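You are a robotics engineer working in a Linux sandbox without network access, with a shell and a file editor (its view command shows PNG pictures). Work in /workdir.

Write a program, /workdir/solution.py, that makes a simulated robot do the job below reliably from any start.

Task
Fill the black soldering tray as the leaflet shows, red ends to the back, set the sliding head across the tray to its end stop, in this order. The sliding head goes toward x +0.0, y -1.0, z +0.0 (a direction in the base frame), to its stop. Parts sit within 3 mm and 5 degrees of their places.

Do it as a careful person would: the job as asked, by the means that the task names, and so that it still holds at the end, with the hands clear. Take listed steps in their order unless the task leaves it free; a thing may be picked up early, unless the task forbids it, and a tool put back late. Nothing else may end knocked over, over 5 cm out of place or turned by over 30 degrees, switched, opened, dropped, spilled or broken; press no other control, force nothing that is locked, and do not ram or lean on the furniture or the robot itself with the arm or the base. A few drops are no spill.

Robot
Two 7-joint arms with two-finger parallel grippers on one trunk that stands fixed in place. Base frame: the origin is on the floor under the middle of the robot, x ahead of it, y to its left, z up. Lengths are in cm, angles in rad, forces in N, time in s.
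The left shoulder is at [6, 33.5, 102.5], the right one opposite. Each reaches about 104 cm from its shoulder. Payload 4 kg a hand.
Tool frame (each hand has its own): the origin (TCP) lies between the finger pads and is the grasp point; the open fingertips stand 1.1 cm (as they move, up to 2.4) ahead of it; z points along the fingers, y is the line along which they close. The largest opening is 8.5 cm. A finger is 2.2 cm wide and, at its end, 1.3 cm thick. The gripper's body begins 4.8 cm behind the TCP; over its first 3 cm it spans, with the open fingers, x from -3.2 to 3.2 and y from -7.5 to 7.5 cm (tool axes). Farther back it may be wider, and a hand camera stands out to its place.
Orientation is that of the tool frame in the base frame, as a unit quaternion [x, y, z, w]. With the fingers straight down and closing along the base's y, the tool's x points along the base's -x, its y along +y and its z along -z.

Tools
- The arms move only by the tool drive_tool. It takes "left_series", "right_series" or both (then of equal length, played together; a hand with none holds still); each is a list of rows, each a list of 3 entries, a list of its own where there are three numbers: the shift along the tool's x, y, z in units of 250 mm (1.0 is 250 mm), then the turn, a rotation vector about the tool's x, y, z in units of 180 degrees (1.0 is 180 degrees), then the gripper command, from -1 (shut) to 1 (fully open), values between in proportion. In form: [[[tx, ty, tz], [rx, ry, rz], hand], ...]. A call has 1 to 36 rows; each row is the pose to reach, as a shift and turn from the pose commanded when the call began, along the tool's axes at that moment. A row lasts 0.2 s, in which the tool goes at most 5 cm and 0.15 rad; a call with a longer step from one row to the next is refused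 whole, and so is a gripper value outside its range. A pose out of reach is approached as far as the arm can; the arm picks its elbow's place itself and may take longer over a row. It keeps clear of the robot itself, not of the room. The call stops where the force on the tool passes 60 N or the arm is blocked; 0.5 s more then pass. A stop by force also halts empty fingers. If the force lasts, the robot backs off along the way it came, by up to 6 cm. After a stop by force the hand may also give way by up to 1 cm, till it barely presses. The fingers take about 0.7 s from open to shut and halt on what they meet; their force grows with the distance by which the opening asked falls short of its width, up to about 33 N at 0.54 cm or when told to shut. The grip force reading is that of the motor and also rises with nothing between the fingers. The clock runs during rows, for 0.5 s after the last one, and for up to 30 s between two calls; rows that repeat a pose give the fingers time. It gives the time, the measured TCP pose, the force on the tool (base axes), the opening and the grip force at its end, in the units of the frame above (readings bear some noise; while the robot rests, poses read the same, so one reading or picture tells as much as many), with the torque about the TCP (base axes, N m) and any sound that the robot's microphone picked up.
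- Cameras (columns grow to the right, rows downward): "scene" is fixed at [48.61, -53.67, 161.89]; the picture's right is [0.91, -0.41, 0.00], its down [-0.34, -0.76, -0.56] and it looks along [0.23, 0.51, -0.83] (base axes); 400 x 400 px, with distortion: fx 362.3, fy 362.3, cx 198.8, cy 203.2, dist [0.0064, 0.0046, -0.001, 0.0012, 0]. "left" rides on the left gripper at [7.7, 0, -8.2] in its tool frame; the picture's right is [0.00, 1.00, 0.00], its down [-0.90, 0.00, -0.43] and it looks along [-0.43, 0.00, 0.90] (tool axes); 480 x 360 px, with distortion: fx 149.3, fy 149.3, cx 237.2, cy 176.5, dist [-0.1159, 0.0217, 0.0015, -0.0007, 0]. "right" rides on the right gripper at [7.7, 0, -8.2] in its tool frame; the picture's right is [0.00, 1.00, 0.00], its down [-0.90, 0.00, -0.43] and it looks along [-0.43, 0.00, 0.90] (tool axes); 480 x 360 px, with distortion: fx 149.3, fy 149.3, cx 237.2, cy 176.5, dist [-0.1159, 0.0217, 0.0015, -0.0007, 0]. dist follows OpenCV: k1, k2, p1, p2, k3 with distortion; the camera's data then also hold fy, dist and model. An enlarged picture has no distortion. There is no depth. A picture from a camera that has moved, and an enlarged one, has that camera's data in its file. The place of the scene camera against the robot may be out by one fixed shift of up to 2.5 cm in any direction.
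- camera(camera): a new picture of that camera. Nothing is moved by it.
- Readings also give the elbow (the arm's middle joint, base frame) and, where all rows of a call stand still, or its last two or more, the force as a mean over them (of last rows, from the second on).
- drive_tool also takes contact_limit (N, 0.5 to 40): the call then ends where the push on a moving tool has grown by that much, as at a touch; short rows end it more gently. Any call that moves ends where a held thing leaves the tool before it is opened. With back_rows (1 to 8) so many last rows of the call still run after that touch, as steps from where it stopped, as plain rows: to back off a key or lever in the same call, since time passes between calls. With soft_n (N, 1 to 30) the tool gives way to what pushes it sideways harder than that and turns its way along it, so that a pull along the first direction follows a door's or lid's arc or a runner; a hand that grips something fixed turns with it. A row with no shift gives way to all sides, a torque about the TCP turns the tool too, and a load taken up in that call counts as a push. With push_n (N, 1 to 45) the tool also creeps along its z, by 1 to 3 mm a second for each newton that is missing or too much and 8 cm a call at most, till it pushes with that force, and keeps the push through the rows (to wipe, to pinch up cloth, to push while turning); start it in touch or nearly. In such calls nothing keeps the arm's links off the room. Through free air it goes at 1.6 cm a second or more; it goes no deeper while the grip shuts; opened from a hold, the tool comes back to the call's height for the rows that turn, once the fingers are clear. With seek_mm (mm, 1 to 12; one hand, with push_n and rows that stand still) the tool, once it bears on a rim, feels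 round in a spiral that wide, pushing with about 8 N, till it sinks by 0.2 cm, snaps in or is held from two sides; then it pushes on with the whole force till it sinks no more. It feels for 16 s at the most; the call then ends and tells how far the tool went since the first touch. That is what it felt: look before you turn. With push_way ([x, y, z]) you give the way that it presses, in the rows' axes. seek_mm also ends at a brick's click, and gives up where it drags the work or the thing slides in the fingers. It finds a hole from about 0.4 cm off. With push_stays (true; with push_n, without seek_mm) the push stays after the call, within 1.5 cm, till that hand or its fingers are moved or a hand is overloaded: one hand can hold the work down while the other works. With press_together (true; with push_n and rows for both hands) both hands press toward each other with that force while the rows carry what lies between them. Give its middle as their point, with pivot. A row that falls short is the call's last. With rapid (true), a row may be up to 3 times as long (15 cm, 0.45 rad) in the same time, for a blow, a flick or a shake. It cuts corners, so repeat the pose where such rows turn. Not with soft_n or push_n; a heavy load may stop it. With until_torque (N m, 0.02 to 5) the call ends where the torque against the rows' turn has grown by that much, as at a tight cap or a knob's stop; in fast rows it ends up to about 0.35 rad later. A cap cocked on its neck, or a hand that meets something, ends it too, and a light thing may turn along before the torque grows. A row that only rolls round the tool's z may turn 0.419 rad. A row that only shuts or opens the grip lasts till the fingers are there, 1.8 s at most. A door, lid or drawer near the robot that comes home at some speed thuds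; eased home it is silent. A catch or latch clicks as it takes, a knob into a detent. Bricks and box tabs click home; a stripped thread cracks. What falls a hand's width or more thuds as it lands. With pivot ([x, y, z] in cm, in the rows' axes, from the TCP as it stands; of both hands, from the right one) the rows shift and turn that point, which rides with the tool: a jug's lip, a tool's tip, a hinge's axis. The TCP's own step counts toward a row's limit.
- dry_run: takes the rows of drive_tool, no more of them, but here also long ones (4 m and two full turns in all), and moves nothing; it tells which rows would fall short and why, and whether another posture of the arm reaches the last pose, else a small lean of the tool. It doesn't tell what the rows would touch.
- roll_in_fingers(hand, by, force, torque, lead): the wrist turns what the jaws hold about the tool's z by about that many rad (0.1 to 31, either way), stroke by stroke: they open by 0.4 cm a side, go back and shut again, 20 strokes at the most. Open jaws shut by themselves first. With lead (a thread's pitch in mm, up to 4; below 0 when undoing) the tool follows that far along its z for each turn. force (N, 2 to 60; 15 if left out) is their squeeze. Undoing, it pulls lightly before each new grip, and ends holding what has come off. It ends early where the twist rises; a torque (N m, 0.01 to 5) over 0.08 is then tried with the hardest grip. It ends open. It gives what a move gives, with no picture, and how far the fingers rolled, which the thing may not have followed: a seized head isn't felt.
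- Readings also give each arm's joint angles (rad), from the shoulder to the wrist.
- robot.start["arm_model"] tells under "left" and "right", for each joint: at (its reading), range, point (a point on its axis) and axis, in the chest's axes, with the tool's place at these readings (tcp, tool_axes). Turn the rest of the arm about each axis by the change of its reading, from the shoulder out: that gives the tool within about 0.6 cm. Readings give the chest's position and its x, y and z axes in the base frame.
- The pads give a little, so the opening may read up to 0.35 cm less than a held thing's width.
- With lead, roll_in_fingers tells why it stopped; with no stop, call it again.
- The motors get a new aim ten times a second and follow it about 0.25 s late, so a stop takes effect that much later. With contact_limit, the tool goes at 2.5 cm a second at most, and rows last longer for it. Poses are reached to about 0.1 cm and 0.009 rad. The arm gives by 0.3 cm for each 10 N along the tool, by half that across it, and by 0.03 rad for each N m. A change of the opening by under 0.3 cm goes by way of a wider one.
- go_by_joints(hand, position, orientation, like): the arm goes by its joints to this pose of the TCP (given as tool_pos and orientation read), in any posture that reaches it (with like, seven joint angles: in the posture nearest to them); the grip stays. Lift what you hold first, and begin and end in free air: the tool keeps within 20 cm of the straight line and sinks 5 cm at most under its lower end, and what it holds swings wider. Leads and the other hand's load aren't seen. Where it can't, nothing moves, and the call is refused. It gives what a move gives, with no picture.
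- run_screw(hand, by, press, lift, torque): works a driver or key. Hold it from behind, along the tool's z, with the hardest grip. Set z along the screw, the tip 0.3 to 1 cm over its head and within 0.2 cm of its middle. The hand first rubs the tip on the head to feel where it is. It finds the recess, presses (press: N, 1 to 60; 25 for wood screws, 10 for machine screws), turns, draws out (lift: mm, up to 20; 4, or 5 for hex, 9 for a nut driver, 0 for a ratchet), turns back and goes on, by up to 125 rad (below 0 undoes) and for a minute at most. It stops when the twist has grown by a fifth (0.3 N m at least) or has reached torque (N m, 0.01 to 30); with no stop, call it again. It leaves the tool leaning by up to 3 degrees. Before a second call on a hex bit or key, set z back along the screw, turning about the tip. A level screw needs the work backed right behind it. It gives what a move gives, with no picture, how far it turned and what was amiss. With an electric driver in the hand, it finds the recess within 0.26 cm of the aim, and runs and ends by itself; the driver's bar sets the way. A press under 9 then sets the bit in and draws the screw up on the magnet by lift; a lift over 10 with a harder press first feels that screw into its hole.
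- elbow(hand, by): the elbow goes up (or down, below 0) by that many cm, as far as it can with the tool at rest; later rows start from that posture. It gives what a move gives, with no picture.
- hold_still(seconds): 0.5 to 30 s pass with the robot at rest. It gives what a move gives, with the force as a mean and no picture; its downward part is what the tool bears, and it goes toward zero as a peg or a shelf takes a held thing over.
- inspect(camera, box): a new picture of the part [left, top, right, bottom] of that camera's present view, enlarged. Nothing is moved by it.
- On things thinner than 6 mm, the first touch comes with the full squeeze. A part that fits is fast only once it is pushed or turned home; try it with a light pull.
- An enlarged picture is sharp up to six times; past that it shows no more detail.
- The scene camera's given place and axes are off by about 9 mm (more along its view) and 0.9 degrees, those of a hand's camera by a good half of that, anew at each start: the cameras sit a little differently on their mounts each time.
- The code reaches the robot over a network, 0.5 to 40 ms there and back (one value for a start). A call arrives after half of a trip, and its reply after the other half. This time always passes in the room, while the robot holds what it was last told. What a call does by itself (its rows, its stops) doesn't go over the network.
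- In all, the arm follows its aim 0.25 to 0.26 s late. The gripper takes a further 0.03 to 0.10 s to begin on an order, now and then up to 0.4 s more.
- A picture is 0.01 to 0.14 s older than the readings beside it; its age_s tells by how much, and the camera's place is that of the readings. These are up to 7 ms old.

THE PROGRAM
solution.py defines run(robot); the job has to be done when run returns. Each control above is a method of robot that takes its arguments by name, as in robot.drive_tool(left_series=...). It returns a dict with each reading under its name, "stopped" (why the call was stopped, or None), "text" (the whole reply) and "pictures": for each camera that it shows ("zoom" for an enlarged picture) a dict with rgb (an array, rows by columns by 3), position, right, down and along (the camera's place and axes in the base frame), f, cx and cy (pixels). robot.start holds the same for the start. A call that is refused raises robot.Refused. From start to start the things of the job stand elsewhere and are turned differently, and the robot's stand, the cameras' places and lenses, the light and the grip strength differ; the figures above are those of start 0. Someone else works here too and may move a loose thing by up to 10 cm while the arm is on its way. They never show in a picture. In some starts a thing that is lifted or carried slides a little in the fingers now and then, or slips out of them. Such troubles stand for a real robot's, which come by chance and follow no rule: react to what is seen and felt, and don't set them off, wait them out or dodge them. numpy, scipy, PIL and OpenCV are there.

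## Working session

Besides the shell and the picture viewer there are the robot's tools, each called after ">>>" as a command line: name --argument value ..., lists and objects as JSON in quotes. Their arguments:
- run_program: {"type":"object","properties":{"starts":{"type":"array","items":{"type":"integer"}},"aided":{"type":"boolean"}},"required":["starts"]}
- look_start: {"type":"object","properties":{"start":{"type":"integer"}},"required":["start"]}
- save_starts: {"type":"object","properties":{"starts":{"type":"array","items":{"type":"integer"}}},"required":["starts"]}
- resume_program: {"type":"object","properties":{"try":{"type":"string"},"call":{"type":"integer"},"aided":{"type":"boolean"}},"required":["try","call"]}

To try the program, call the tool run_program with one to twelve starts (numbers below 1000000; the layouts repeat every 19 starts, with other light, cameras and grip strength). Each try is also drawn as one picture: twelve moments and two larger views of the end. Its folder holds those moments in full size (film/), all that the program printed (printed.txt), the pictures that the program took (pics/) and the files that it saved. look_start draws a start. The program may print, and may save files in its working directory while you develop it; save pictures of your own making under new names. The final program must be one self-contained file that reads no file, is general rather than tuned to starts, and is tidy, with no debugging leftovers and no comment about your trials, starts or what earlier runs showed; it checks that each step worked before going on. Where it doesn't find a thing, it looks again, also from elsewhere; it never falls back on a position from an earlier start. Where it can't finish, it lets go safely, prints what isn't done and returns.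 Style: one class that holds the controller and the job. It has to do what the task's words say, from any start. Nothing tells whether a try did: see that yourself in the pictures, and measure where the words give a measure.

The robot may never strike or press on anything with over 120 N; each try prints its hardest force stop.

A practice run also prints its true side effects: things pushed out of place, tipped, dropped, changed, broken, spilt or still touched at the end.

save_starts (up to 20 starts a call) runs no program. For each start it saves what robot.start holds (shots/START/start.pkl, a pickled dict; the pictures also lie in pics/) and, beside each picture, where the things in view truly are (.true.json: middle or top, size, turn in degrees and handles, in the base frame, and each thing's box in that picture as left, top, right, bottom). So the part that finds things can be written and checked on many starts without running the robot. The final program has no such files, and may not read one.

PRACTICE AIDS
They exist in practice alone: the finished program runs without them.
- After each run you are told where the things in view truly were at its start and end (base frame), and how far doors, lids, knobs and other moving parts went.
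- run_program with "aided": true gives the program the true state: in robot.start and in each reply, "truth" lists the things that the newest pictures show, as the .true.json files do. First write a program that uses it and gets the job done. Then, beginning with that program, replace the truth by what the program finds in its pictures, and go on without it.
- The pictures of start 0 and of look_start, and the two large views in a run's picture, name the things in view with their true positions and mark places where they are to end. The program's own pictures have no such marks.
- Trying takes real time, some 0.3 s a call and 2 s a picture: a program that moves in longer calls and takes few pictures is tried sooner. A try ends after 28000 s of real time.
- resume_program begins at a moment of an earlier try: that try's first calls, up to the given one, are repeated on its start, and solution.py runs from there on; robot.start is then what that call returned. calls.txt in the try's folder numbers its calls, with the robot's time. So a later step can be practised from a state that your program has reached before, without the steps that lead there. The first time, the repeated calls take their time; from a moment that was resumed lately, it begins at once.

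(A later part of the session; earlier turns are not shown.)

>>> run_program --starts '[11,15,16,6,12,7]' --aided true

```text
start 11: the program ran to its end; ended at 97 s after 40 calls; force stops 0; side effects: none; picture: runs/009_start11/film.png
truly, at the start (base frame, cm): red-ended solar panel middle [56.6, 31.5, 75.5], turned -180.0 degrees; red-ended solar panel middle [56.6, 24.8, 75.5], turned -178.0 degrees; red-ended solar panel middle [56.7, 18.1, 75.5], turned 1.0 degrees; red-ended solar panel middle [56.7, 11.4, 75.5], turned 179.0 degrees; red-ended solar panel middle [56.8, 4.7, 75.5], turned -1.0 degrees; red-ended solar panel middle [56.8, -2.0, 75.5], turned -180.0 degrees; red-ended solar panel middle [56.9, -8.7, 75.5], turned 178.0 degrees; red-ended solar panel middle [57.0, -15.4, 75.5], turned 0.0 degrees; copper link middle [93.8, 24.6, 74.7], turned 18.0 degrees; hold-down bar middle [69.8, -29.3, 74.6], turned -9.0 degrees; hold-down bar middle [68.9, -36.3, 74.6], turned -5.0 degrees; sliding head middle [76.1, 21.0, 85.6], slid to 0.0 (shut 0.0, open 41.0); red test lead middle [59.5, 47.8, 74.3]; red plug middle [57.6, 55.2, 74.6], turned 0.0 degrees; red plug middle [61.4, 55.2, 74.6], turned 0.0 degrees; yellow test lead middle [68.5, 47.8, 74.3]
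truly, at the end (base frame, cm): red-ended solar panel middle [56.6, 31.5, 75.5], turned -180.0 degrees; red-ended solar panel middle [56.6, 24.8, 75.5], turned -178.0 degrees; red-ended solar panel middle [56.7, 18.1, 75.5], turned 1.0 degrees; red-ended solar panel middle [56.7, 11.4, 75.5], turned 179.0 degrees; red-ended solar panel middle [56.8, 4.7, 75.5], turned -1.0 degrees; red-ended solar panel middle [56.8, -2.0, 75.5], turned -180.0 degrees; red-ended solar panel middle [56.9, -8.7, 75.5], turned 178.0 degrees; red-ended solar panel middle [57.0, -15.4, 75.5], turned 0.0 degrees; copper link middle [70.2, 36.0, 74.7], turned -21.0 degrees; copper link middle [69.9, 30.4, 74.7], turned -2.0 degrees; copper link middle [77.4, 31.8, 74.7], turned 13.0 degrees; copper link middle [93.8, 24.6, 74.7], turned 18.0 degrees; hold-down bar middle [69.8, -29.3, 74.6], turned -9.0 degrees; hold-down bar middle [68.9, -36.3, 74.6], turned -5.0 degrees; sliding head middle [76.1, 21.0, 85.6], slid to 0.0 (shut 0.0, open 41.0); new brush middle [62.5, -48.0, 76.3], turned -90.0 degrees
truly, parts that move: sliding head slides from 0 (shut) to 410 (open) mm: 0 at the start, 0 to 0 on the way, 0 at the end

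start 15: the program ran to its end; ended at 96 s after 40 calls; force stops 0; side effects: none; picture: runs/009_start15/film.png
truly, at the start (base frame, cm): red-ended solar panel middle [53.5, 28.2, 75.5], turned -179.0 degrees; red-ended solar panel middle [53.6, 21.5, 75.5], turned -177.0 degrees; red-ended solar panel middle [53.7, 14.8, 75.5], turned 2.0 degrees; red-ended solar panel middle [53.8, 8.1, 75.5], turned 180.0 degrees; red-ended solar panel middle [53.8, 1.4, 75.5], turned 0.0 degrees; red-ended solar panel middle [53.9, -5.3, 75.5], turned -179.0 degrees; red-ended solar panel middle [54.0, -12.0, 75.5], turned 179.0 degrees; red-ended solar panel middle [54.1, -18.7, 75.5], turned 1.0 degrees; copper link middle [65.4, 29.5, 74.7], turned 23.0 degrees; copper link middle [60.7, 32.1, 74.7], turned 20.0 degrees; copper link middle [92.9, 22.7, 74.7], turned -21.0 degrees; hold-down bar middle [72.5, -29.7, 74.6], turned 8.0 degrees; hold-down bar middle [77.1, -39.9, 74.6], turned 11.0 degrees; sliding head middle [76.1, 21.0, 85.6], slid to 0.0 (shut 0.0, open 41.0); long panel board middle [53.8, 4.7, 74.7], turned -89.0 degrees; red test lead middle [59.5, 47.8, 74.3]
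truly, at the end (base frame, cm): red-ended solar panel middle [53.5, 28.2, 75.5], turned -179.0 degrees; red-ended solar panel middle [53.6, 21.5, 75.5], turned -177.0 degrees; red-ended solar panel middle [53.7, 14.8, 75.5], turned 2.0 degrees; red-ended solar panel middle [53.8, 8.1, 75.5], turned 180.0 degrees; red-ended solar panel middle [53.8, 1.4, 75.5], turned 0.0 degrees; red-ended solar panel middle [53.9, -5.3, 75.5], turned -179.0 degrees; red-ended solar panel middle [54.0, -12.0, 75.5], turned 179.0 degrees; red-ended solar panel middle [54.1, -18.7, 75.5], turned 1.0 degrees; copper link middle [65.4, 29.5, 74.7], turned 23.0 degrees; copper link middle [60.7, 32.1, 74.7], turned 20.0 degrees; copper link middle [92.9, 22.7, 74.7], turned -21.0 degrees; hold-down bar middle [72.5, -29.7, 74.6], turned 8.0 degrees; hold-down bar middle [77.1, -39.9, 74.6], turned 11.0 degrees; sliding head middle [76.1, 21.0, 85.6], slid to 0.0 (shut 0.0, open 41.0); red test lead middle [59.5, 47.8, 74.3]; new brush middle [62.5, -48.0, 76.3], turned -90.0 degrees
truly, parts that move: sliding head slides from 0 (shut) to 410 (open) mm: 0 at the start, 0 to 0 on the way, 0 at the end

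start 16: the program ran to its end; ended at 100 s after 40 calls; force stops 0; side effects: none; picture: runs/009_start16/film.png
truly, at the start (base frame, cm): red-ended solar panel middle [53.6, 23.9, 75.5], turned -180.0 degrees; red-ended solar panel middle [53.7, 17.2, 75.5], turned -178.0 degrees; red-ended solar panel middle [53.7, 10.5, 75.5], turned 1.0 degrees; red-ended solar panel middle [53.7, 3.8, 75.5], turned 179.0 degrees; red-ended solar panel middle [53.7, -2.9, 75.5], turned -1.0 degrees; red-ended solar panel middle [53.8, -9.6, 75.5], turned -180.0 degrees; red-ended solar panel middle [53.8, -16.3, 75.5], turned 178.0 degrees; red-ended solar panel middle [53.8, -23.0, 75.5], turned 0.0 degrees; copper link middle [61.3, 32.8, 74.7], turned -33.0 degrees; copper link middle [86.6, 24.9, 74.7], turned 1.0 degrees; copper link middle [90.5, 23.1, 74.7], turned -10.0 degrees; hold-down bar middle [68.4, -31.6, 74.6], turned 1.0 degrees; hold-down bar middle [69.2, -39.9, 74.6], turned -9.0 degrees; sliding head middle [76.1, 21.0, 85.6], slid to 0.0 (shut 0.0, open 41.0); long panel board middle [53.7, 0.4, 74.7], turned -90.0 degrees; red test lead middle [59.5, 47.8, 74.3]
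truly, at the end (base frame, cm): red-ended solar panel middle [53.6, 23.9, 75.5], turned -180.0 degrees; red-ended solar panel middle [53.7, 17.2, 75.5], turned -178.0 degrees; red-ended solar panel middle [53.7, 10.5, 75.5], turned 1.0 degrees; red-ended solar panel middle [53.7, 3.8, 75.5], turned 179.0 degrees; red-ended solar panel middle [53.7, -2.9, 75.5], turned -1.0 degrees; red-ended solar panel middle [53.8, -9.6, 75.5], turned -180.0 degrees; red-ended solar panel middle [53.8, -16.3, 75.5], turned 178.0 degrees; red-ended solar panel middle [53.8, -23.0, 75.5], turned 0.0 degrees; copper link middle [61.3, 32.8, 74.7], turned -33.0 degrees; copper link middle [69.5, 35.7, 74.7], turned 19.0 degrees; copper link middle [86.6, 24.9, 74.7], turned 1.0 degrees; copper link middle [90.5, 23.1, 74.7], turned -10.0 degrees; hold-down bar middle [68.4, -31.6, 74.6], turned 1.0 degrees; hold-down bar middle [69.2, -39.9, 74.6], turned -9.0 degrees; sliding head middle [76.1, 21.0, 85.6], slid to 0.0 (shut 0.0, open 41.0); new brush middle [62.5, -48.0, 76.3], turned -90.0 degrees
truly, parts that move: sliding head slides from 0 (shut) to 410 (open) mm: 0 at the start, 0 to 0 on the way, 0 at the end

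start 6: the program ran to its end; ended at 97 s after 42 calls; force stops 0; side effects: none; picture: runs/009_start6/film.png
truly, at the start (base frame, cm): red-ended solar panel middle [55.1, 23.9, 75.5], turned 179.0 degrees; red-ended solar panel middle [55.0, 17.2, 75.5], turned -179.0 degrees; red-ended solar panel middle [54.9, 10.5, 75.5], turned 0.0 degrees; red-ended solar panel middle [54.8, 3.8, 75.5], turned 178.0 degrees; red-ended solar panel middle [54.7, -2.9, 75.5], turned -2.0 degrees; red-ended solar panel middle [54.6, -9.6, 75.5], turned 179.0 degrees; red-ended solar panel middle [54.5, -16.3, 75.5], turned 177.0 degrees; red-ended solar panel middle [54.5, -23.0, 75.5], turned -1.0 degrees; copper link middle [61.0, 28.5, 74.7], turned 9.0 degrees; copper link middle [67.6, 34.0, 74.7], turned 6.0 degrees; copper link middle [71.9, 36.0, 74.7], turned 1.0 degrees; hold-down bar middle [73.8, -29.8, 74.6], turned 1.0 degrees; hold-down bar middle [67.7, -39.2, 74.6], turned -3.0 degrees; sliding head middle [76.1, 21.0, 85.6], slid to 0.0 (shut 0.0, open 41.0); long panel board middle [54.8, 0.4, 74.7], turned -91.0 degrees; red test lead middle [59.5, 47.8, 74.3]
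truly, at the end (base frame, cm): red-ended solar panel middle [55.1, 23.9, 75.5], turned 179.0 degrees; red-ended solar panel middle [55.0, 17.2, 75.5], turned -179.0 degrees; red-ended solar panel middle [54.9, 10.5, 75.5], turned 0.0 degrees; red-ended solar panel middle [54.8, 3.8, 75.5], turned 178.0 degrees; red-ended solar panel middle [54.7, -2.9, 75.5], turned -2.0 degrees; red-ended solar panel middle [54.6, -9.6, 75.5], turned 179.0 degrees; red-ended solar panel middle [54.5, -16.3, 75.5], turned 177.0 degrees; red-ended solar panel middle [54.5, -23.0, 75.5], turned -1.0 degrees; copper link middle [61.0, 28.5, 74.7], turned 9.0 degrees; copper link middle [67.6, 34.0, 74.7], turned 6.0 degrees; copper link middle [71.9, 36.0, 74.7], turned 1.0 degrees; hold-down bar middle [73.8, -29.8, 74.6], turned 1.0 degrees; hold-down bar middle [67.7, -39.2, 74.6], turned -3.0 degrees; sliding head middle [76.1, 21.0, 85.6], slid to 0.0 (shut 0.0, open 41.0); red test lead middle [59.5, 47.8, 74.3]; new brush middle [62.5, -48.0, 76.3], turned -90.0 degrees
truly, parts that move: sliding head slides from 0 (shut) to 410 (open) mm: 0 at the start, 0 to 0 on the way, 0 at the end

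start 12: the program ran to its end; ended at 98 s after 42 calls; force stops 0; side effects: none; picture: runs/009_start12/film.png
truly, at the start (base frame, cm): red-ended solar panel middle [53.7, 26.2, 75.5], turned -177.0 degrees; red-ended solar panel middle [54.0, 19.5, 75.5], turned -175.0 degrees; red-ended solar panel middle [54.3, 12.8, 75.5], turned 4.0 degrees; red-ended solar panel middle [54.6, 6.1, 75.5], turned -178.0 degrees; red-ended solar panel middle [54.9, -0.6, 75.5], turned 2.0 degrees; red-ended solar panel middle [55.2, -7.3, 75.5], turned -177.0 degrees; red-ended solar panel middle [55.5, -14.0, 75.5], turned -179.0 degrees; red-ended solar panel middle [55.8, -20.6, 75.5], turned 3.0 degrees; copper link middle [63.0, 34.5, 74.7], turned -13.0 degrees; copper link middle [70.2, 33.9, 74.7], turned -29.0 degrees; copper link middle [85.2, 32.1, 74.7], turned 27.0 degrees; copper link middle [89.2, 24.4, 74.7], turned 36.0 degrees; hold-down bar middle [65.2, -28.0, 74.6], turned 2.0 degrees; hold-down bar middle [72.9, -38.7, 74.6], turned 18.0 degrees; sliding head middle [76.1, 21.0, 85.6], slid to 0.0 (shut 0.0, open 41.0); red test lead middle [59.5, 47.8, 74.3]
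truly, at the end (base frame, cm): red-ended solar panel middle [53.7, 26.2, 75.5], turned -177.0 degrees; red-ended solar panel middle [54.0, 19.5, 75.5], turned -175.0 degrees; red-ended solar panel middle [54.3, 12.8, 75.5], turned 4.0 degrees; red-ended solar panel middle [54.6, 6.1, 75.5], turned -178.0 degrees; red-ended solar panel middle [54.9, -0.6, 75.5], turned 2.0 degrees; red-ended solar panel middle [55.2, -7.3, 75.5], turned -177.0 degrees; red-ended solar panel middle [55.5, -14.0, 75.5], turned -179.0 degrees; red-ended solar panel middle [55.8, -20.6, 75.5], turned 3.0 degrees; copper link middle [63.0, 34.5, 74.7], turned -13.0 degrees; copper link middle [70.2, 33.9, 74.7], turned -29.0 degrees; copper link middle [85.2, 32.1, 74.7], turned 27.0 degrees; copper link middle [89.2, 24.4, 74.7], turned 36.0 degrees; hold-down bar middle [65.2, -28.0, 74.6], turned 2.0 degrees; hold-down bar middle [72.9, -38.7, 74.6], turned 18.0 degrees; sliding head middle [76.1, 21.0, 85.6], slid to 0.0 (shut 0.0, open 41.0); new brush middle [62.5, -48.0, 76.3], turned -90.0 degrees
truly, parts that move: sliding head slides from 0 (shut) to 410 (open) mm: 0 at the start, 0 to 0 on the way, 0 at the end

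start 7: the program ran to its end; ended at 103 s after 42 calls; force stops 0; side effects: none; picture: runs/009_start7/film.png
truly, at the start (base frame, cm): red-ended solar panel middle [57.4, 29.0, 75.5], turned 180.0 degrees; red-ended solar panel middle [57.4, 22.3, 75.5], turned -178.0 degrees; red-ended solar panel middle [57.3, 15.6, 75.5], turned 1.0 degrees; red-ended solar panel middle [57.2, 8.9, 75.5], turned 179.0 degrees; red-ended solar panel middle [57.2, 2.2, 75.5], turned -1.0 degrees; red-ended solar panel middle [57.1, -4.5, 75.5], turned 180.0 degrees; red-ended solar panel middle [57.1, -11.2, 75.5], turned 178.0 degrees; red-ended solar panel middle [57.0, -17.9, 75.5], turned 0.0 degrees; copper link middle [71.9, 35.7, 74.7], turned -13.0 degrees; copper link middle [64.5, 28.8, 74.7], turned 2.0 degrees; copper link middle [87.3, 24.5, 74.7], turned -13.0 degrees; copper link middle [77.1, 34.0, 74.7], turned -5.0 degrees; hold-down bar middle [67.4, -30.8, 74.6], turned 0.0 degrees; hold-down bar middle [74.8, -38.1, 74.6], turned -2.0 degrees; sliding head middle [76.1, 21.0, 85.6], slid to 0.0 (shut 0.0, open 41.0); long panel board middle [57.2, 5.6, 74.7], turned -90.0 degrees
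truly, at the end (base frame, cm): red-ended solar panel middle [57.4, 29.0, 75.5], turned 180.0 degrees; red-ended solar panel middle [57.4, 22.3, 75.5], turned -178.0 degrees; red-ended solar panel middle [57.3, 15.6, 75.5], turned 1.0 degrees; red-ended solar panel middle [57.2, 8.9, 75.5], turned 179.0 degrees; red-ended solar panel middle [57.2, 2.2, 75.5], turned -1.0 degrees; red-ended solar panel middle [57.1, -4.5, 75.5], turned 180.0 degrees; red-ended solar panel middle [57.1, -11.2, 75.5], turned 178.0 degrees; red-ended solar panel middle [57.0, -17.9, 75.5], turned 0.0 degrees; copper link middle [71.9, 35.7, 74.7], turned -13.0 degrees; copper link middle [64.5, 28.8, 74.7], turned 2.0 degrees; copper link middle [87.3, 24.5, 74.7], turned -13.0 degrees; copper link middle [77.1, 34.0, 74.7], turned -5.0 degrees; hold-down bar middle [67.4, -30.8, 74.6], turned 0.0 degrees; hold-down bar middle [74.8, -38.1, 74.6], turned -2.0 degrees; sliding head middle [76.1, 21.0, 85.6], slid to 0.0 (shut 0.0, open 41.0); new brush middle [62.5, -48.0, 76.3], turned -90.0 degrees
truly, parts that move: sliding head slides from 0 (shut) to 410 (open) mm: 0 at the start, 0 to 0 on the way, 0 at the end
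```

```bash
cd /workdir; grep -h -E "^# (calib|pads|tray)|TOUCH|LINKS|TEXT|REFUSED" runs/009_*/log.txt | cut -c1-200; grep -h "# sighting" runs/009_*/log.txt | awk '{printf "%.2f ", $3}'
```

```text
# pads 0.8482142857142857 [-0.484  0.237  1.649  0.001 -0.    -0.003]
# tray 0.9518072289156626 [70.243 -1.633 76.297  0.002 -0.003  0.001]
# calib left [-0.129  0.058 -0.015  0.005  0.01  -0.001 70.525 -2.019 76.378  0.052] [0.065 0.033 0.043 0.022 0.04  0.029] 4 [ 0.005 -0.003  0.   ]
LINKS [([93.8, 24.6, 74.7], 18.0), ([70.2, 36.0, 74.7], -21.0), ([69.9, 30.4, 74.7], -2.0), ([77.4, 31.8, 74.7], 13.0)]
# pads 0.9375 [ 0.336 -0.58   0.39   0.002 -0.    -0.007]
# calib right [ 0.025  0.029 -0.008  0.002  0.001  0.013 70.54  -2.063 76.404 -0.464] [0.034 0.017 0.064 0.021 0.052 0.039] 4 [ 0.002 -0.001 -0.001]
# pads 0.9732142857142857 [-0.042 -0.566  1.72   0.    -0.001  0.001]
# tray 0.9397590361445783 [70.371 -1.969 76.378  0.004 -0.007 -0.002]
# calib left [-0.086  0.031 -0.014  0.003  0.006 -0.003 70.52  -2.015 76.306  0.064] [0.057 0.005 0.044 0.03  0.043 0.006] 4 [ 0.004 -0.001 -0.001]
LINKS [([63.0, 34.5, 74.7], -13.0), ([70.2, 33.9, 74.7], -29.0), ([85.2, 32.1, 74.7], 27.0), ([89.2, 24.4, 74.7], 36.0)]
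# pads 0.8928571428571429 [ 0.112 -0.323  0.959  0.002 -0.001 -0.011]
# calib right [ 0.021  0.073 -0.015  0.005  0.003  0.018 70.529 -2.038 76.34  -0.562] [0.033 0.068 0.087 0.025 0.034 0.021] 4 [-0.009  0.001 -0.004]
# pads 0.8660714285714286 [-0.421 -0.425  1.474 -0.001 -0.     0.   ]
# tray 1.0 [70.706 -2.184 76.786  0.003 -0.007  0.004]
# calib left [ 0.02  -0.08   0.019 -0.006 -0.003 -0.004 70.59  -1.967 76.41   0.217] [0.035 0.045 0.067 0.021 0.049 0.04 ] 4 [ 0.003 -0.002 -0.001]
LINKS [([65.4, 29.5, 74.7], 23.0), ([60.7, 32.1, 74.7], 20.0), ([92.9, 22.7, 74.7], -21.0), ([76.9, 36.5, 74.7], 12.0)]
# pads 0.9464285714285714 [-0.034 -0.289  0.647 -0.001 -0.     0.002]
# calib right [ 0.079 -0.033  0.01  -0.003 -0.005  0.005 70.525 -1.983 76.427 -0.326] [0.017 0.014 0.028 0.016 0.02  0.028] 4 [0.004 0.004 0.001]
# pads 0.9821428571428571 [ 0.728  0.228  0.076  0.001 -0.    -0.005]
# tray 0.963855421686747 [70.542 -1.8   76.428  0.004 -0.007 -0.001]
# calib left [-0.082 -0.011  0.011 -0.002  0.004 -0.01  70.529 -1.988 76.363  0.768] [0.083 0.063 0.042 0.018 0.063 0.038] 4 [-0.01  -0.01  -0.001]
LINKS [([61.3, 32.8, 74.7], -33.0), ([86.6, 24.9, 74.7], 1.0), ([90.5, 23.1, 74.7], -10.0), ([69.5, 35.7, 74.7], 19.0)]
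# pads 0.7678571428571429 [-0.125 -0.183  0.156  0.001 -0.    -0.005]
# calib right [ 0.029  0.052 -0.018  0.005 -0.     0.005 70.542 -1.976 76.405  0.01 ] [0.049 0.085 0.071 0.02  0.057 0.035] 4 [ 0.003  0.007 -0.   ]
# pads 0.875 [-0.112 -0.021  0.982 -0.    -0.     0.005]
# tray 0.9819277108433735 [70.238 -1.871 76.377  0.004 -0.004 -0.002]
# calib left [-0.043  0.069 -0.017  0.006  0.003 -0.006 70.513 -2.026 76.316 -0.007] [0.035 0.034 0.057 0.012 0.014 0.041] 4 [-0.     0.008  0.001]
LINKS [([61.0, 28.5, 74.7], 9.0), ([67.6, 34.0, 74.7], 6.0), ([71.9, 36.0, 74.7], 1.0), ([77.8, 36.4, 74.7], 45.0)]
# pads 0.9375 [ 0.007 -0.012  1.248 -0.001 -0.     0.001]
# calib right [ 0.107  0.025 -0.002  0.001 -0.007  0.003 70.507 -2.073 76.384 -0.179] [0.061 0.071 0.033 0.018 0.027 0.029] 4 [-0.01   0.017 -0.004]
# pads 0.6964285714285714 [-0.193 -0.106  1.251  0.001 -0.    -0.015]
# tray 0.9939759036144579 [70.169 -2.131 76.612  0.003 -0.005  0.005]
# calib left [ 0.003  0.086 -0.028  0.009 -0.004 -0.014 70.506 -1.986 76.503  0.775] [0.054 0.03  0.037 0.027 0.048 0.034] 4 [ 0.016 -0.001  0.005]
LINKS [([71.9, 35.7, 74.7], -13.0), ([64.5, 28.8, 74.7], 2.0), ([87.3, 24.5, 74.7], -13.0), ([77.1, 34.0, 74.7], -5.0)]
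# pads 0.8839285714285714 [-0.36   0.306  1.653  0.001 -0.    -0.004]
# calib right [ 0.007  0.004  0.002 -0.     0.002  0.009 70.517 -2.042 76.377 -0.345] [0.078 0.074 0.043 0.023 0.033 0.041] 4 [-0.009  0.004 -0.003]
1.00 0.98 1.00 0.92 0.99 0.97 1.00 0.92 0.93 0.93 1.00 0.96 0.98 0.96 1.00 0.92 1.00 1.00 1.00 0.92 0.99 0.99 1.00 0.93 0.99 0.98 1.00 1.00 1.00 0.99 1.00 0.93 0.97 0.98 1.00 0.92 0.99 0.98 1.00 0.92 0.96 0.98 1.00 0.94 1.00 1.00 1.00 0.92 
```

```bash
cd /workdir; ls; ls dev dev/src; wc -l dev/src/* dev/*.py; cat dev/build.sh; cat dev/src/a_geometry.py
```

```text
__pycache__
dev
pics
runs
shots
solution.py
start0
dev:
base.py
build.sh
core.py
edge.py
fing.py
fit_tray.py
he.py
lib.py
mont.py
mounts1.pkl
src
t_survey.py
tail.py
util.py

dev/src:
a_geometry.py
b_models.py
c_vision.py
d_robot.py
   89 dev/src/a_geometry.py
  166 dev/src/b_models.py
  117 dev/src/c_vision.py
  180 dev/src/d_robot.py
   65 dev/base.py
  123 dev/core.py
   35 dev/edge.py
   30 dev/fing.py
   80 dev/fit_tray.py
   25 dev/he.py
   45 dev/lib.py
    9 dev/mont.py
   15 dev/t_survey.py
   38 dev/tail.py
   31 dev/util.py
 1048 total
#!/bin/bash
# build.sh [test file]: with a test file, appends the logging tail
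cd /workdir
if [ -n "$1" ]; then cat dev/src/[a-y]_*.py dev/tail.py dev/$1 > solution.py; else cat dev/src/*.py > solution.py; fi
python3 -m py_compile solution.py && wc -l solution.py
"""Fill the soldering tray as the leaflet shows, then slide the head to its end stop.

Lengths are in cm, poses are 4x4 matrices, and a box is [x0, x1, y0, y1, z0, z1].
Things are measured by fitting models of their edges to the hand cameras' pictures.
"""
from functools import cache
from itertools import product
from types import SimpleNamespace as Record

import cv2
import numpy as np
from numpy.linalg import inv, norm
from scipy.optimize import least_squares
from scipy.spatial.transform import Rotation


# ---------------------------------------------------------------- geometry

def frame(position=(0, 0, 0), turn=(0, 0, 0)):
    pose = np.eye(4)
    pose[:3, :3] = Rotation.from_rotvec(turn).as_matrix()
    pose[:3, 3] = position
    return pose


def twist(pose):
    """The shift and the rotation vector of a pose, as six numbers."""
    return np.r_[pose[:3, 3], Rotation.from_matrix(pose[:3, :3]).as_rotvec()]


def flat(position=(0, 0, 0), yaw=0.0):
    return frame(position, (0, 0, np.radians(yaw)))


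def leaning(position, yaw, lean):
    """A tool pose whose fingers lean from straight down toward the camera's side."""
    return flat(position, yaw) @ frame(turn=(0, -np.radians(lean), 0)) @ frame(turn=(np.pi, 0, 0))


def shifted(pose, shift):
    return frame(shift) @ pose


def carry(pose, points):
    return np.asarray(points, float) @ pose[:3, :3].T + pose[:3, 3]


def unit(vectors):
    return vectors / (norm(vectors, axis=-1, keepdims=True) + 1e-12)


def distance(a, b):
    return norm(a[:3, 3] - b[:3, 3])


def angle(a, b):
    return np.degrees(norm(twist(inv(a) @ b)[3:]))


def mirrored(boxes, axis):
    boxes = np.array(boxes, float)
    other = boxes.copy()
    other[:, [2 * axis, 2 * axis + 1]] = -boxes[:, [2 * axis + 1, 2 * axis]]
    return np.vstack([boxes, other])


def crosses(start, ends, boxes):
    """Which of the lines from one start to many ends pass through a box."""
    way = (ends - start)[:, None] + 1e-9
    a, b = (boxes[:, 0::2] - start) / way, (boxes[:, 1::2] - start) / way
    return (np.minimum(a, b).max(2).clip(min=0) < np.maximum(a, b).min(2).clip(max=1)).any(1)


def gap(points, boxes, horizon=3.0):
    """The least distance from points to boxes, below zero where one lies inside."""
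    near = ((boxes[:, 0::2] < points.max(0) + horizon) & (boxes[:, 1::2] > points.min(0) - horizon)).all(1)
    if not near.any():
        return horizon
    out = np.maximum(boxes[near, 0::2] - points[:, None], points[:, None] - boxes[near, 1::2])
    return min(horizon, (norm(out.clip(min=0), axis=2) + out.max(2).clip(max=0)).min())


def skin(box, step):
    """Points spread over the faces of a box."""
    axes = [np.linspace(a, b, int(np.ceil((b - a) / step)) + 1) for a, b in zip(box[0::2], box[1::2])]
    points = np.array(list(product(*axes)))
    return points[(np.isclose(points, box[0::2]) | np.isclose(points, box[1::2])).any(1)]
```

```bash
cd /workdir; cat dev/src/b_models.py dev/src/c_vision.py
```

```text
# ---------------------------------------------------------------- edge models
# An edge sample is [point, tangent, face normal, colour, outline]. The colour (weights of log RGB)
# is stronger on the tangent's left. An outline counts only where it is seen against the background.

LIGHT, DARK = (1 / 3, 1 / 3, 1 / 3), (-1 / 3, -1 / 3, -1 / 3)
RED, GREEN, BLUE, COPPER = (1, -1, 0), (-.5, 1, -.5), (-1, 0, 1), (1, 0, -1)
GOLD = (0, 1, 0)


def segment(a, b, normal, colour, step, outline=False):
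    a, b = np.array(a, float), np.array(b, float)
    count = max(1, round(norm(b - a) / step))
    return np.array([[*(a + (b - a) * (k + .5) / count), *unit(b - a), *normal, *colour, outline] for k in range(count)])


def polygon(corners, colour, step, outline=False):
    following = np.roll(corners, -1, 0)
    normal = unit(np.cross(corners, following).sum(0))
    return np.vstack([segment(a, b, normal, colour, step, outline) for a, b in zip(corners, following)])


def rectangle(x0, x1, y0, y1, z, colour, step, outline=False):
    return polygon([(x0, y0, z), (x1, y0, z), (x1, y1, z), (x0, y1, z)], colour, step, outline)


def circle(centre, radius, colour, count=12, outline=False):
    turns = np.arange(count) * 2 * np.pi / count
    ring = np.c_[np.cos(turns), np.sin(turns), 0 * turns] * radius / np.cos(np.pi / count)
    return polygon(centre + ring, colour, np.inf, outline)


def silhouette(boxes, colour, step):
    """The outlines of all faces of some boxes."""
    faces = []
    for box, axis, side in product(boxes, range(3), (0, 1)):
        ring = [(side, 0, 0), (side, 1, 0), (side, 1, 1), (side, 0, 1)][::1 if side else -1]
        corners = [[box[2 * k + end] for k, end in enumerate(np.roll(corner, axis))] for corner in ring]
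        faces.append(polygon(corners, colour, step, True))
    return np.vstack(faces)


COLUMNS, ROWS, POSTS = (9.3, 3.1, -3.1, -9.3), (3.16, -3.16), (13.1, -13.1)
BENCH = -2.5


def tray_model():
    """The tray, with its origin in the middle, level with the tops of the fences."""
    quarter = [(0, .2, 0, 1.86), (0, 1.2, 1.86, 2.26), (5.12, 6.52, 1.86, 2.26), (6.12, 6.52, 0, 1.86)]
    column = mirrored(mirrored([(*piece, -1.5, 0) for piece in quarter], 0), 1)
    fences = np.vstack([column + (0, 0, y, y, 0, 0) for y in COLUMNS])
    rim = mirrored(mirrored([(6.9, 7.39, 0, 14.98, -2, -.36), (0, 7.39, 14.5, 14.98, -2, -.36)], 0), 1)
    pins = [box for y in COLUMNS for box in ((-.2, .2, y - .7, y + .7, 0, .85), (-.18, .18, y - .18, y + .18, 0, 1.65))]
    posts = [(x - .3, x + .3, y - .3, y + .3, -.2, 1.65) for x, y in product(ROWS, POSTS)]
    edges = [rectangle(*box[:4], 0, LIGHT, .35, True) for box in fences]
    edges += [circle((x, y, -.245), .595, LIGHT) for x, y in product(ROWS, POSTS)]
    border = [rectangle(-7.39, 7.39, -14.98, 14.98, -.36, DARK, .8, True)]
    border += [rectangle(6.9, 7.39, y - 1.88, y + 1.88, -.36, RED, .6) for y in COLUMNS]
    return Record(edges=np.vstack(edges + border), boxes=np.vstack([fences, rim, pins, posts]),
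                  border=Record(edges=np.vstack(border), boxes=np.zeros((0, 6))))


def panel_model():
    """A panel, with its red end toward +x."""
    edges = [rectangle(2.12, 2.9, -1.8, 1.8, .15, RED, .3), rectangle(-2.05, 2.05, -1.62, 1.62, .15, BLUE, .4)]
    edges += [rectangle(x - .25, x + .25, -.67, .67, .15, GOLD, .17) for x in (2.52, -2.52)]
    return Record(name="panel", half=np.array([2.9, 1.8, .15]), edges=np.vstack(edges),
                  boxes=np.array([[-2.9, 2.9, -1.8, 1.8, -.15, .15]]), colour=BLUE, turns=(0,))


def link_model():
    """A link: a bridge on two feet, with its channel along x."""
    boxes = np.vstack([[(-.7, .7, -.43, .43, .55, .7)],
                       mirrored([(-.7, .7, .3, .43, -.7, .7), (-.7, .7, .3, .95, -.7, -.55)], 1)])
    edges = [silhouette(boxes, COPPER, .15), circle((0, 0, .7), .27, DARK, 16)]
    return Record(name="link", half=np.array([.7, .95, .7]), edges=np.vstack(edges), boxes=boxes,
                  colour=COPPER, turns=(90, -90))


def bar_model():
    """A hold-down bar, lying along x, with a hole near each end."""
    boxes = np.array([[-14.1, 14.1, -.7, .7, -.6, .6]])
    holes = [circle((x, 0, .6), .4, DARK, 20) for x in POSTS]
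    return Record(name="bar", half=np.array([14.1, .7, .6]), edges=np.vstack([silhouette(boxes, GREEN, .4), *holes]),
                  boxes=boxes, colour=GREEN, turns=(90, -90))


TRAY, PANEL, LINK, BAR = tray_model(), panel_model(), link_model(), bar_model()

# The rail with its stops, and the sliding head at the start of its way, in the tray's frame.
RAIL = np.array([(10, 13, -24, 27.5, -2.1, 3.3), (9.5, 13.5, -24, -21.6, -2.1, 5.2), (9.5, 13.5, 25.6, 28, -2.1, 5.2)])
HEAD = np.array([(9.1, 13.8, 20.4, 25.6, -.3, 5), (9.5, 13, 21.5, 24.5, 5, 9), (-1.8, 13, 21.2, 24.8, 7.1, 11.7),
                 (7.6, 12.6, 21, 25, 8.8, 13.8), (-1.5, 1.5, 21.5, 24.5, 11.5, 17.5), (-1.5, 4.5, 21, 25.5, 1.6, 7.1)])
# Room kept over the bench and the tray when travelling, and the leaflet's corner behind the rail.
CLUTTER = np.array([(-21, 60, -90, 90, -9, -.9), (-7.4, 7.4, -15, 15, -2, 1.7), (21, 60, -26, 14, -2, 25)])


# ---------------------------------------------------------------- the gripper

HANDS = ("left", "right")
SIDE = {"left": 1, "right": -1}
SHOULDER, WRIST, REACH = np.array([6, 33.5, 102.5]), 30.95, 72.6
FULL_OPENING = 8.5
MOUNT = frame((7.7, 0, -8.2), (0, -np.arctan2(.43, .9), 0)) @ flat(yaw=90)


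def fingertip(opening):
    """How far the fingertips stand ahead of the TCP."""
    return np.sqrt(33.05 - (opening / 2 - .57) ** 2) - 3.3


def gripper_boxes(opening):
    """Pads, finger links and palm in the tool's frame."""
    y, z = opening / 2, fingertip(opening)
    half = [(-1.1, 1.1, y, y + .8, z - 3.75, z), (-.8, .8, y, y + 1.3, z - 3.75, z - .45),
            (-1.6, 1.6, y, y + 1.5, z - 5.2, z - 3.6), (-.7, .7, y, y + 3.2, z - 5.9, z - 3.9),
            (-1.95, 1.95, .6 * y, y + 1.4, -7, z - 5.2), (-.7, .7, 5.8, 7.5, -9.3, -3.3),
            (-2, 2, 0, 2.5, -6.5, -4.8), (-2.6, 2.6, 0, 4.2, -10, -6.5)]
    return mirrored(half, 1)


def pads_model(opening):
    """The outlines of the finger pads as the hand's camera sees them, about the point between the fingertips."""
    edges = []
    for side in (1, -1):
        inner, outer = side * opening / 2, side * (opening / 2 + .65)
        lines = [((.55, inner, 0), (-.55, inner, 0)), ((-1.1, inner, -.6), (-1.1, inner, -3)),
                 ((1, outer - side * .1, -.23), (1, inner + side * .1, -.23)), ((1.1, outer, -1.1), (1.1, outer, -.6))]
        edges += [segment(*line[::side], (.7, 0, -.7), DARK, .08) for line in lines]
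    return Record(edges=np.vstack(edges), boxes=np.zeros((0, 6)))


@cache
def gripper_skin(opening):
    """Points on the hand, its cameras and the wrist, in the tool's frame."""
    turns = np.arange(20) * np.pi / 10
    rings = [np.c_[r * np.cos(turns), r * np.sin(turns), z + 0 * turns]
             for z, r in [(-7.8, 3.2)] + [(z, 3.85 if z > -23 else 4.7) for z in range(-10, -37, -2)]]
    cameras = [(6.5, 9.8, -1.4, 1.4, -11.7, -8.2), (3.5, 8, -4.6, 4.6, -16.6, -14.2), (-5.4, -3, -1.5, 1.5, -12, -8.4)]
    boxes = [*gripper_boxes(opening), *cameras]
    return np.vstack(rings + [skin(box, .6 if box[5] > 0 else 1.5) for box in boxes])


def stretch(hand, tool):
    """The distance from the shoulder to the wrist."""
    return norm(carry(tool, (0, 0, -WRIST)) - SHOULDER * (1, SIDE[hand], 1))


def attitude(hand, tool):
    """A tool's lean, as a level rotation vector, and its yaw, counted the way that this wrist can turn."""
    lean = np.cross((0, 0, -1), tool[:3, 2])
    lean = unit(lean) * np.arctan2(norm(lean), -tool[2, 2])
    ahead = frame(turn=-lean)[:3, :3] @ tool[:3, 0]
    middle = -SIDE[hand] * np.radians(50)
    yaw = (np.arctan2(ahead[1], ahead[0]) - middle + np.pi) % (2 * np.pi) - np.pi + middle
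    return np.r_[lean[:2], yaw]


def between(hand, start, goal, step=3.0):
    """Tool poses along a straight way that starts and ends gently; the step is their mean spacing."""
    a, b = (np.r_[pose[:3, 3], attitude(hand, pose)] for pose in (start, goal))
    count = int(max(norm((b - a)[:3]) / step, (norm((b - a)[3:5]) + abs(b[5] - a[5])) / .09)) + 1
    shares = np.arange(1, count + 1) / count
    stations = a + (b - a) * (shares ** 2 * (3 - 2 * shares))[:, None]
    return [frame(s[:3], (s[3], s[4], 0)) @ leaning((0, 0, 0), np.degrees(s[5]), 0) for s in stations]


# ---------------------------------------------------------------- pictures

def pixels(view, points):
    seen = carry(view.world, points)
    return view.centre + view.focus * seen[..., :2] / seen[..., 2:].clip(min=.1)


def on_level(view, spots, height):
    """Where the lines of sight through some pixels meet a level plane."""
    rays = np.c_[(np.atleast_2d(spots) - view.centre) / view.focus, np.ones(len(np.atleast_2d(spots)))]
    rays = rays @ view.world[:3, :3]
    return view.eye + rays * (height - view.eye[2]) / rays[:, 2:].clip(max=-1e-3)


def shades(view, spots):
    """The log colours at some rows of pixels."""
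    spots = spots.astype(np.float32)
    return cv2.remap(view.image, spots[..., 0], spots[..., 1], cv2.INTER_LINEAR, borderMode=cv2.BORDER_REPLICATE)


def in_sight(view, points, screens=()):
    spots = pixels(view, points)
    seen = ((spots > 3) & (spots < np.array(view.image.shape[1::-1]) - 4)).all(1)
    for pose, boxes in [*view.screens, *screens]:
        seen &= ~crosses(carry(inv(pose), view.eye), carry(inv(pose), points), boxes)
    return seen


def shown_edges(view, model, pose, screens=()):
    """The edge samples of a model that a view should show, and their normals in the picture."""
    eye, edges = carry(inv(pose), view.eye), model.edges
    edges = edges[((eye - edges[:, :3]) * edges[:, 6:9]).sum(1) > 0]
    edges = edges[in_sight(view, carry(pose, edges[:, :3]), screens)]
    points, tangents, normals = edges[:, :3], edges[:, 3:6], edges[:, 6:9]
    beside = points + .02 * np.cross(tangents, normals)
    inner = (edges[:, 12] > 0) & crosses(eye, 2 * beside - eye, model.boxes)
    edges = edges[~inner & ~crosses(eye, points + .02 * normals, model.boxes)]
    along = unit(pixels(view, carry(pose, edges[:, :3] + .01 * edges[:, 3:6])) - pixels(view, carry(pose, edges[:, :3])))
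    return edges, np.c_[-along[:, 1], along[:, 0]]


def scale(view, points):
    """Pixels per cm at some points."""
    return view.focus / np.median(carry(view.world, points)[:, 2])


def sweep(view, model, poses, reach, step, screens=()):
    """The best of some poses, each tried with level shifts, and its score."""
    steps = np.arange(-round(reach / step), round(reach / step) + 1) * step
    shifts = np.array(list(product(steps, steps, [0])))
    best = (poses[0], -1)
    for pose in poses:
        edges, normals = shown_edges(view, model, pose, screens)
        if len(edges) < 8:
            continue
        points = carry(pose, edges[:, :3])
        spots = pixels(view, points[:, None] + shifts)
        across = normals[:, None] * max(1, .7 * step * scale(view, points))
        contrast = (shades(view, spots - across) - shades(view, spots + across)) @ edges[:, 9:12, None]
        scores = np.tanh(contrast[..., 0] / .4).mean(0)
        if scores.max() > best[1]:
            best = (shifted(pose, shifts[scores.argmax()]), scores.max())
    return best


def find_edges(view, model, pose, reach, screens):
    """Where the picture shows each edge sample, searched along its normal."""
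    edges, normals = shown_edges(view, model, pose, screens)
    if len(edges) == 0:
        return Record(view=view, points=edges[:, :3], spots=normals, normals=normals, count=0, slack=1)
    points = carry(pose, edges[:, :3])
    spots, density = pixels(view, points), scale(view, points)
    reach = max(2, reach * density)
    offsets = np.arange(-reach - 2, reach + 2.25, .5)
    lines = spots[:, None] + offsets[:, None] * normals[:, None]
    along = 1.5 * normals[:, None, ::-1] * (1, -1)
    profile = sum(shades(view, lines + k * along) for k in (-1, 0, 1)) / 3
    rows, offsets = np.arange(len(edges)), offsets[2:-2]
    contrast = ((profile[:, :-4] - profile[:, 4:]) @ edges[:, 9:12, None])[..., 0]
    chosen = (contrast * np.exp(-.5 * (offsets / reach) ** 2) * (abs(offsets) <= reach)).argmax(1)

    # Blur shifts an edge of the log picture toward its dark side, so it is placed by the plain values.
    slope = np.exp(profile[:, :-4]) - np.exp(profile[:, 4:])
    slope = (slope @ unit(slope[rows, chosen])[..., None])[..., 0]
    peak = (slope * (abs(offsets - offsets[chosen, None]) <= 1.5)).argmax(1).clip(1, len(offsets) - 2)
    before, top, after = (slope[rows, peak + k] for k in (-1, 0, 1))
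    found = (contrast[rows, chosen] > .06) & (top >= before) & (top >= after)
    offset = offsets[peak] + .5 * ((before - after) / (2 * (before - 2 * top + after) - 1e-9)).clip(-1, 1)
    return Record(view=view, points=edges[found, :3], spots=(spots + offset[:, None] * normals)[found],
                  normals=normals[found], count=len(edges), slack=max(1, .035 * density))


def fit(views, model, pose, spread, reaches=(.4, .25, .12, .06), screens=()):
    """Fit a model to the edges in some views; gives its pose and the share of its edges that were found.

    The spread tells how far (cm, rad) each of its six freedoms is likely to be from the given pose.
    """
    first, stiffness = pose, 1 / np.array(spread, float) ** 2
    for reach in reaches:
        finds = [find_edges(view, model, pose, reach, screens) for view in views]
        if sum(len(find.points) for find in finds) < 8:
            return first, 0.0

        def misses(at):
            return np.concatenate([((pixels(f.view, carry(at, f.points)) - f.spots) * f.normals).sum(1) / f.slack
                                   for f in finds])

        for _ in range(4):
            miss = misses(pose)
            slopes = np.stack([(misses(pose @ frame(e[:3], e[3:])) - miss) / 1e-4 for e in 1e-4 * np.eye(6)], 1)
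            weights = 1 / (1 + (miss / max(.5, 1.5 * np.median(abs(miss)))) ** 2)
            step = -np.linalg.solve(slopes.T @ (slopes * weights[:, None]) + np.diag(stiffness),
                                    slopes.T @ (weights * miss) + stiffness * twist(inv(first) @ pose))
            pose = pose @ frame(step[:3], step[3:])
    return pose, (abs(miss) < 1).sum() / sum(find.count for find in finds)
```

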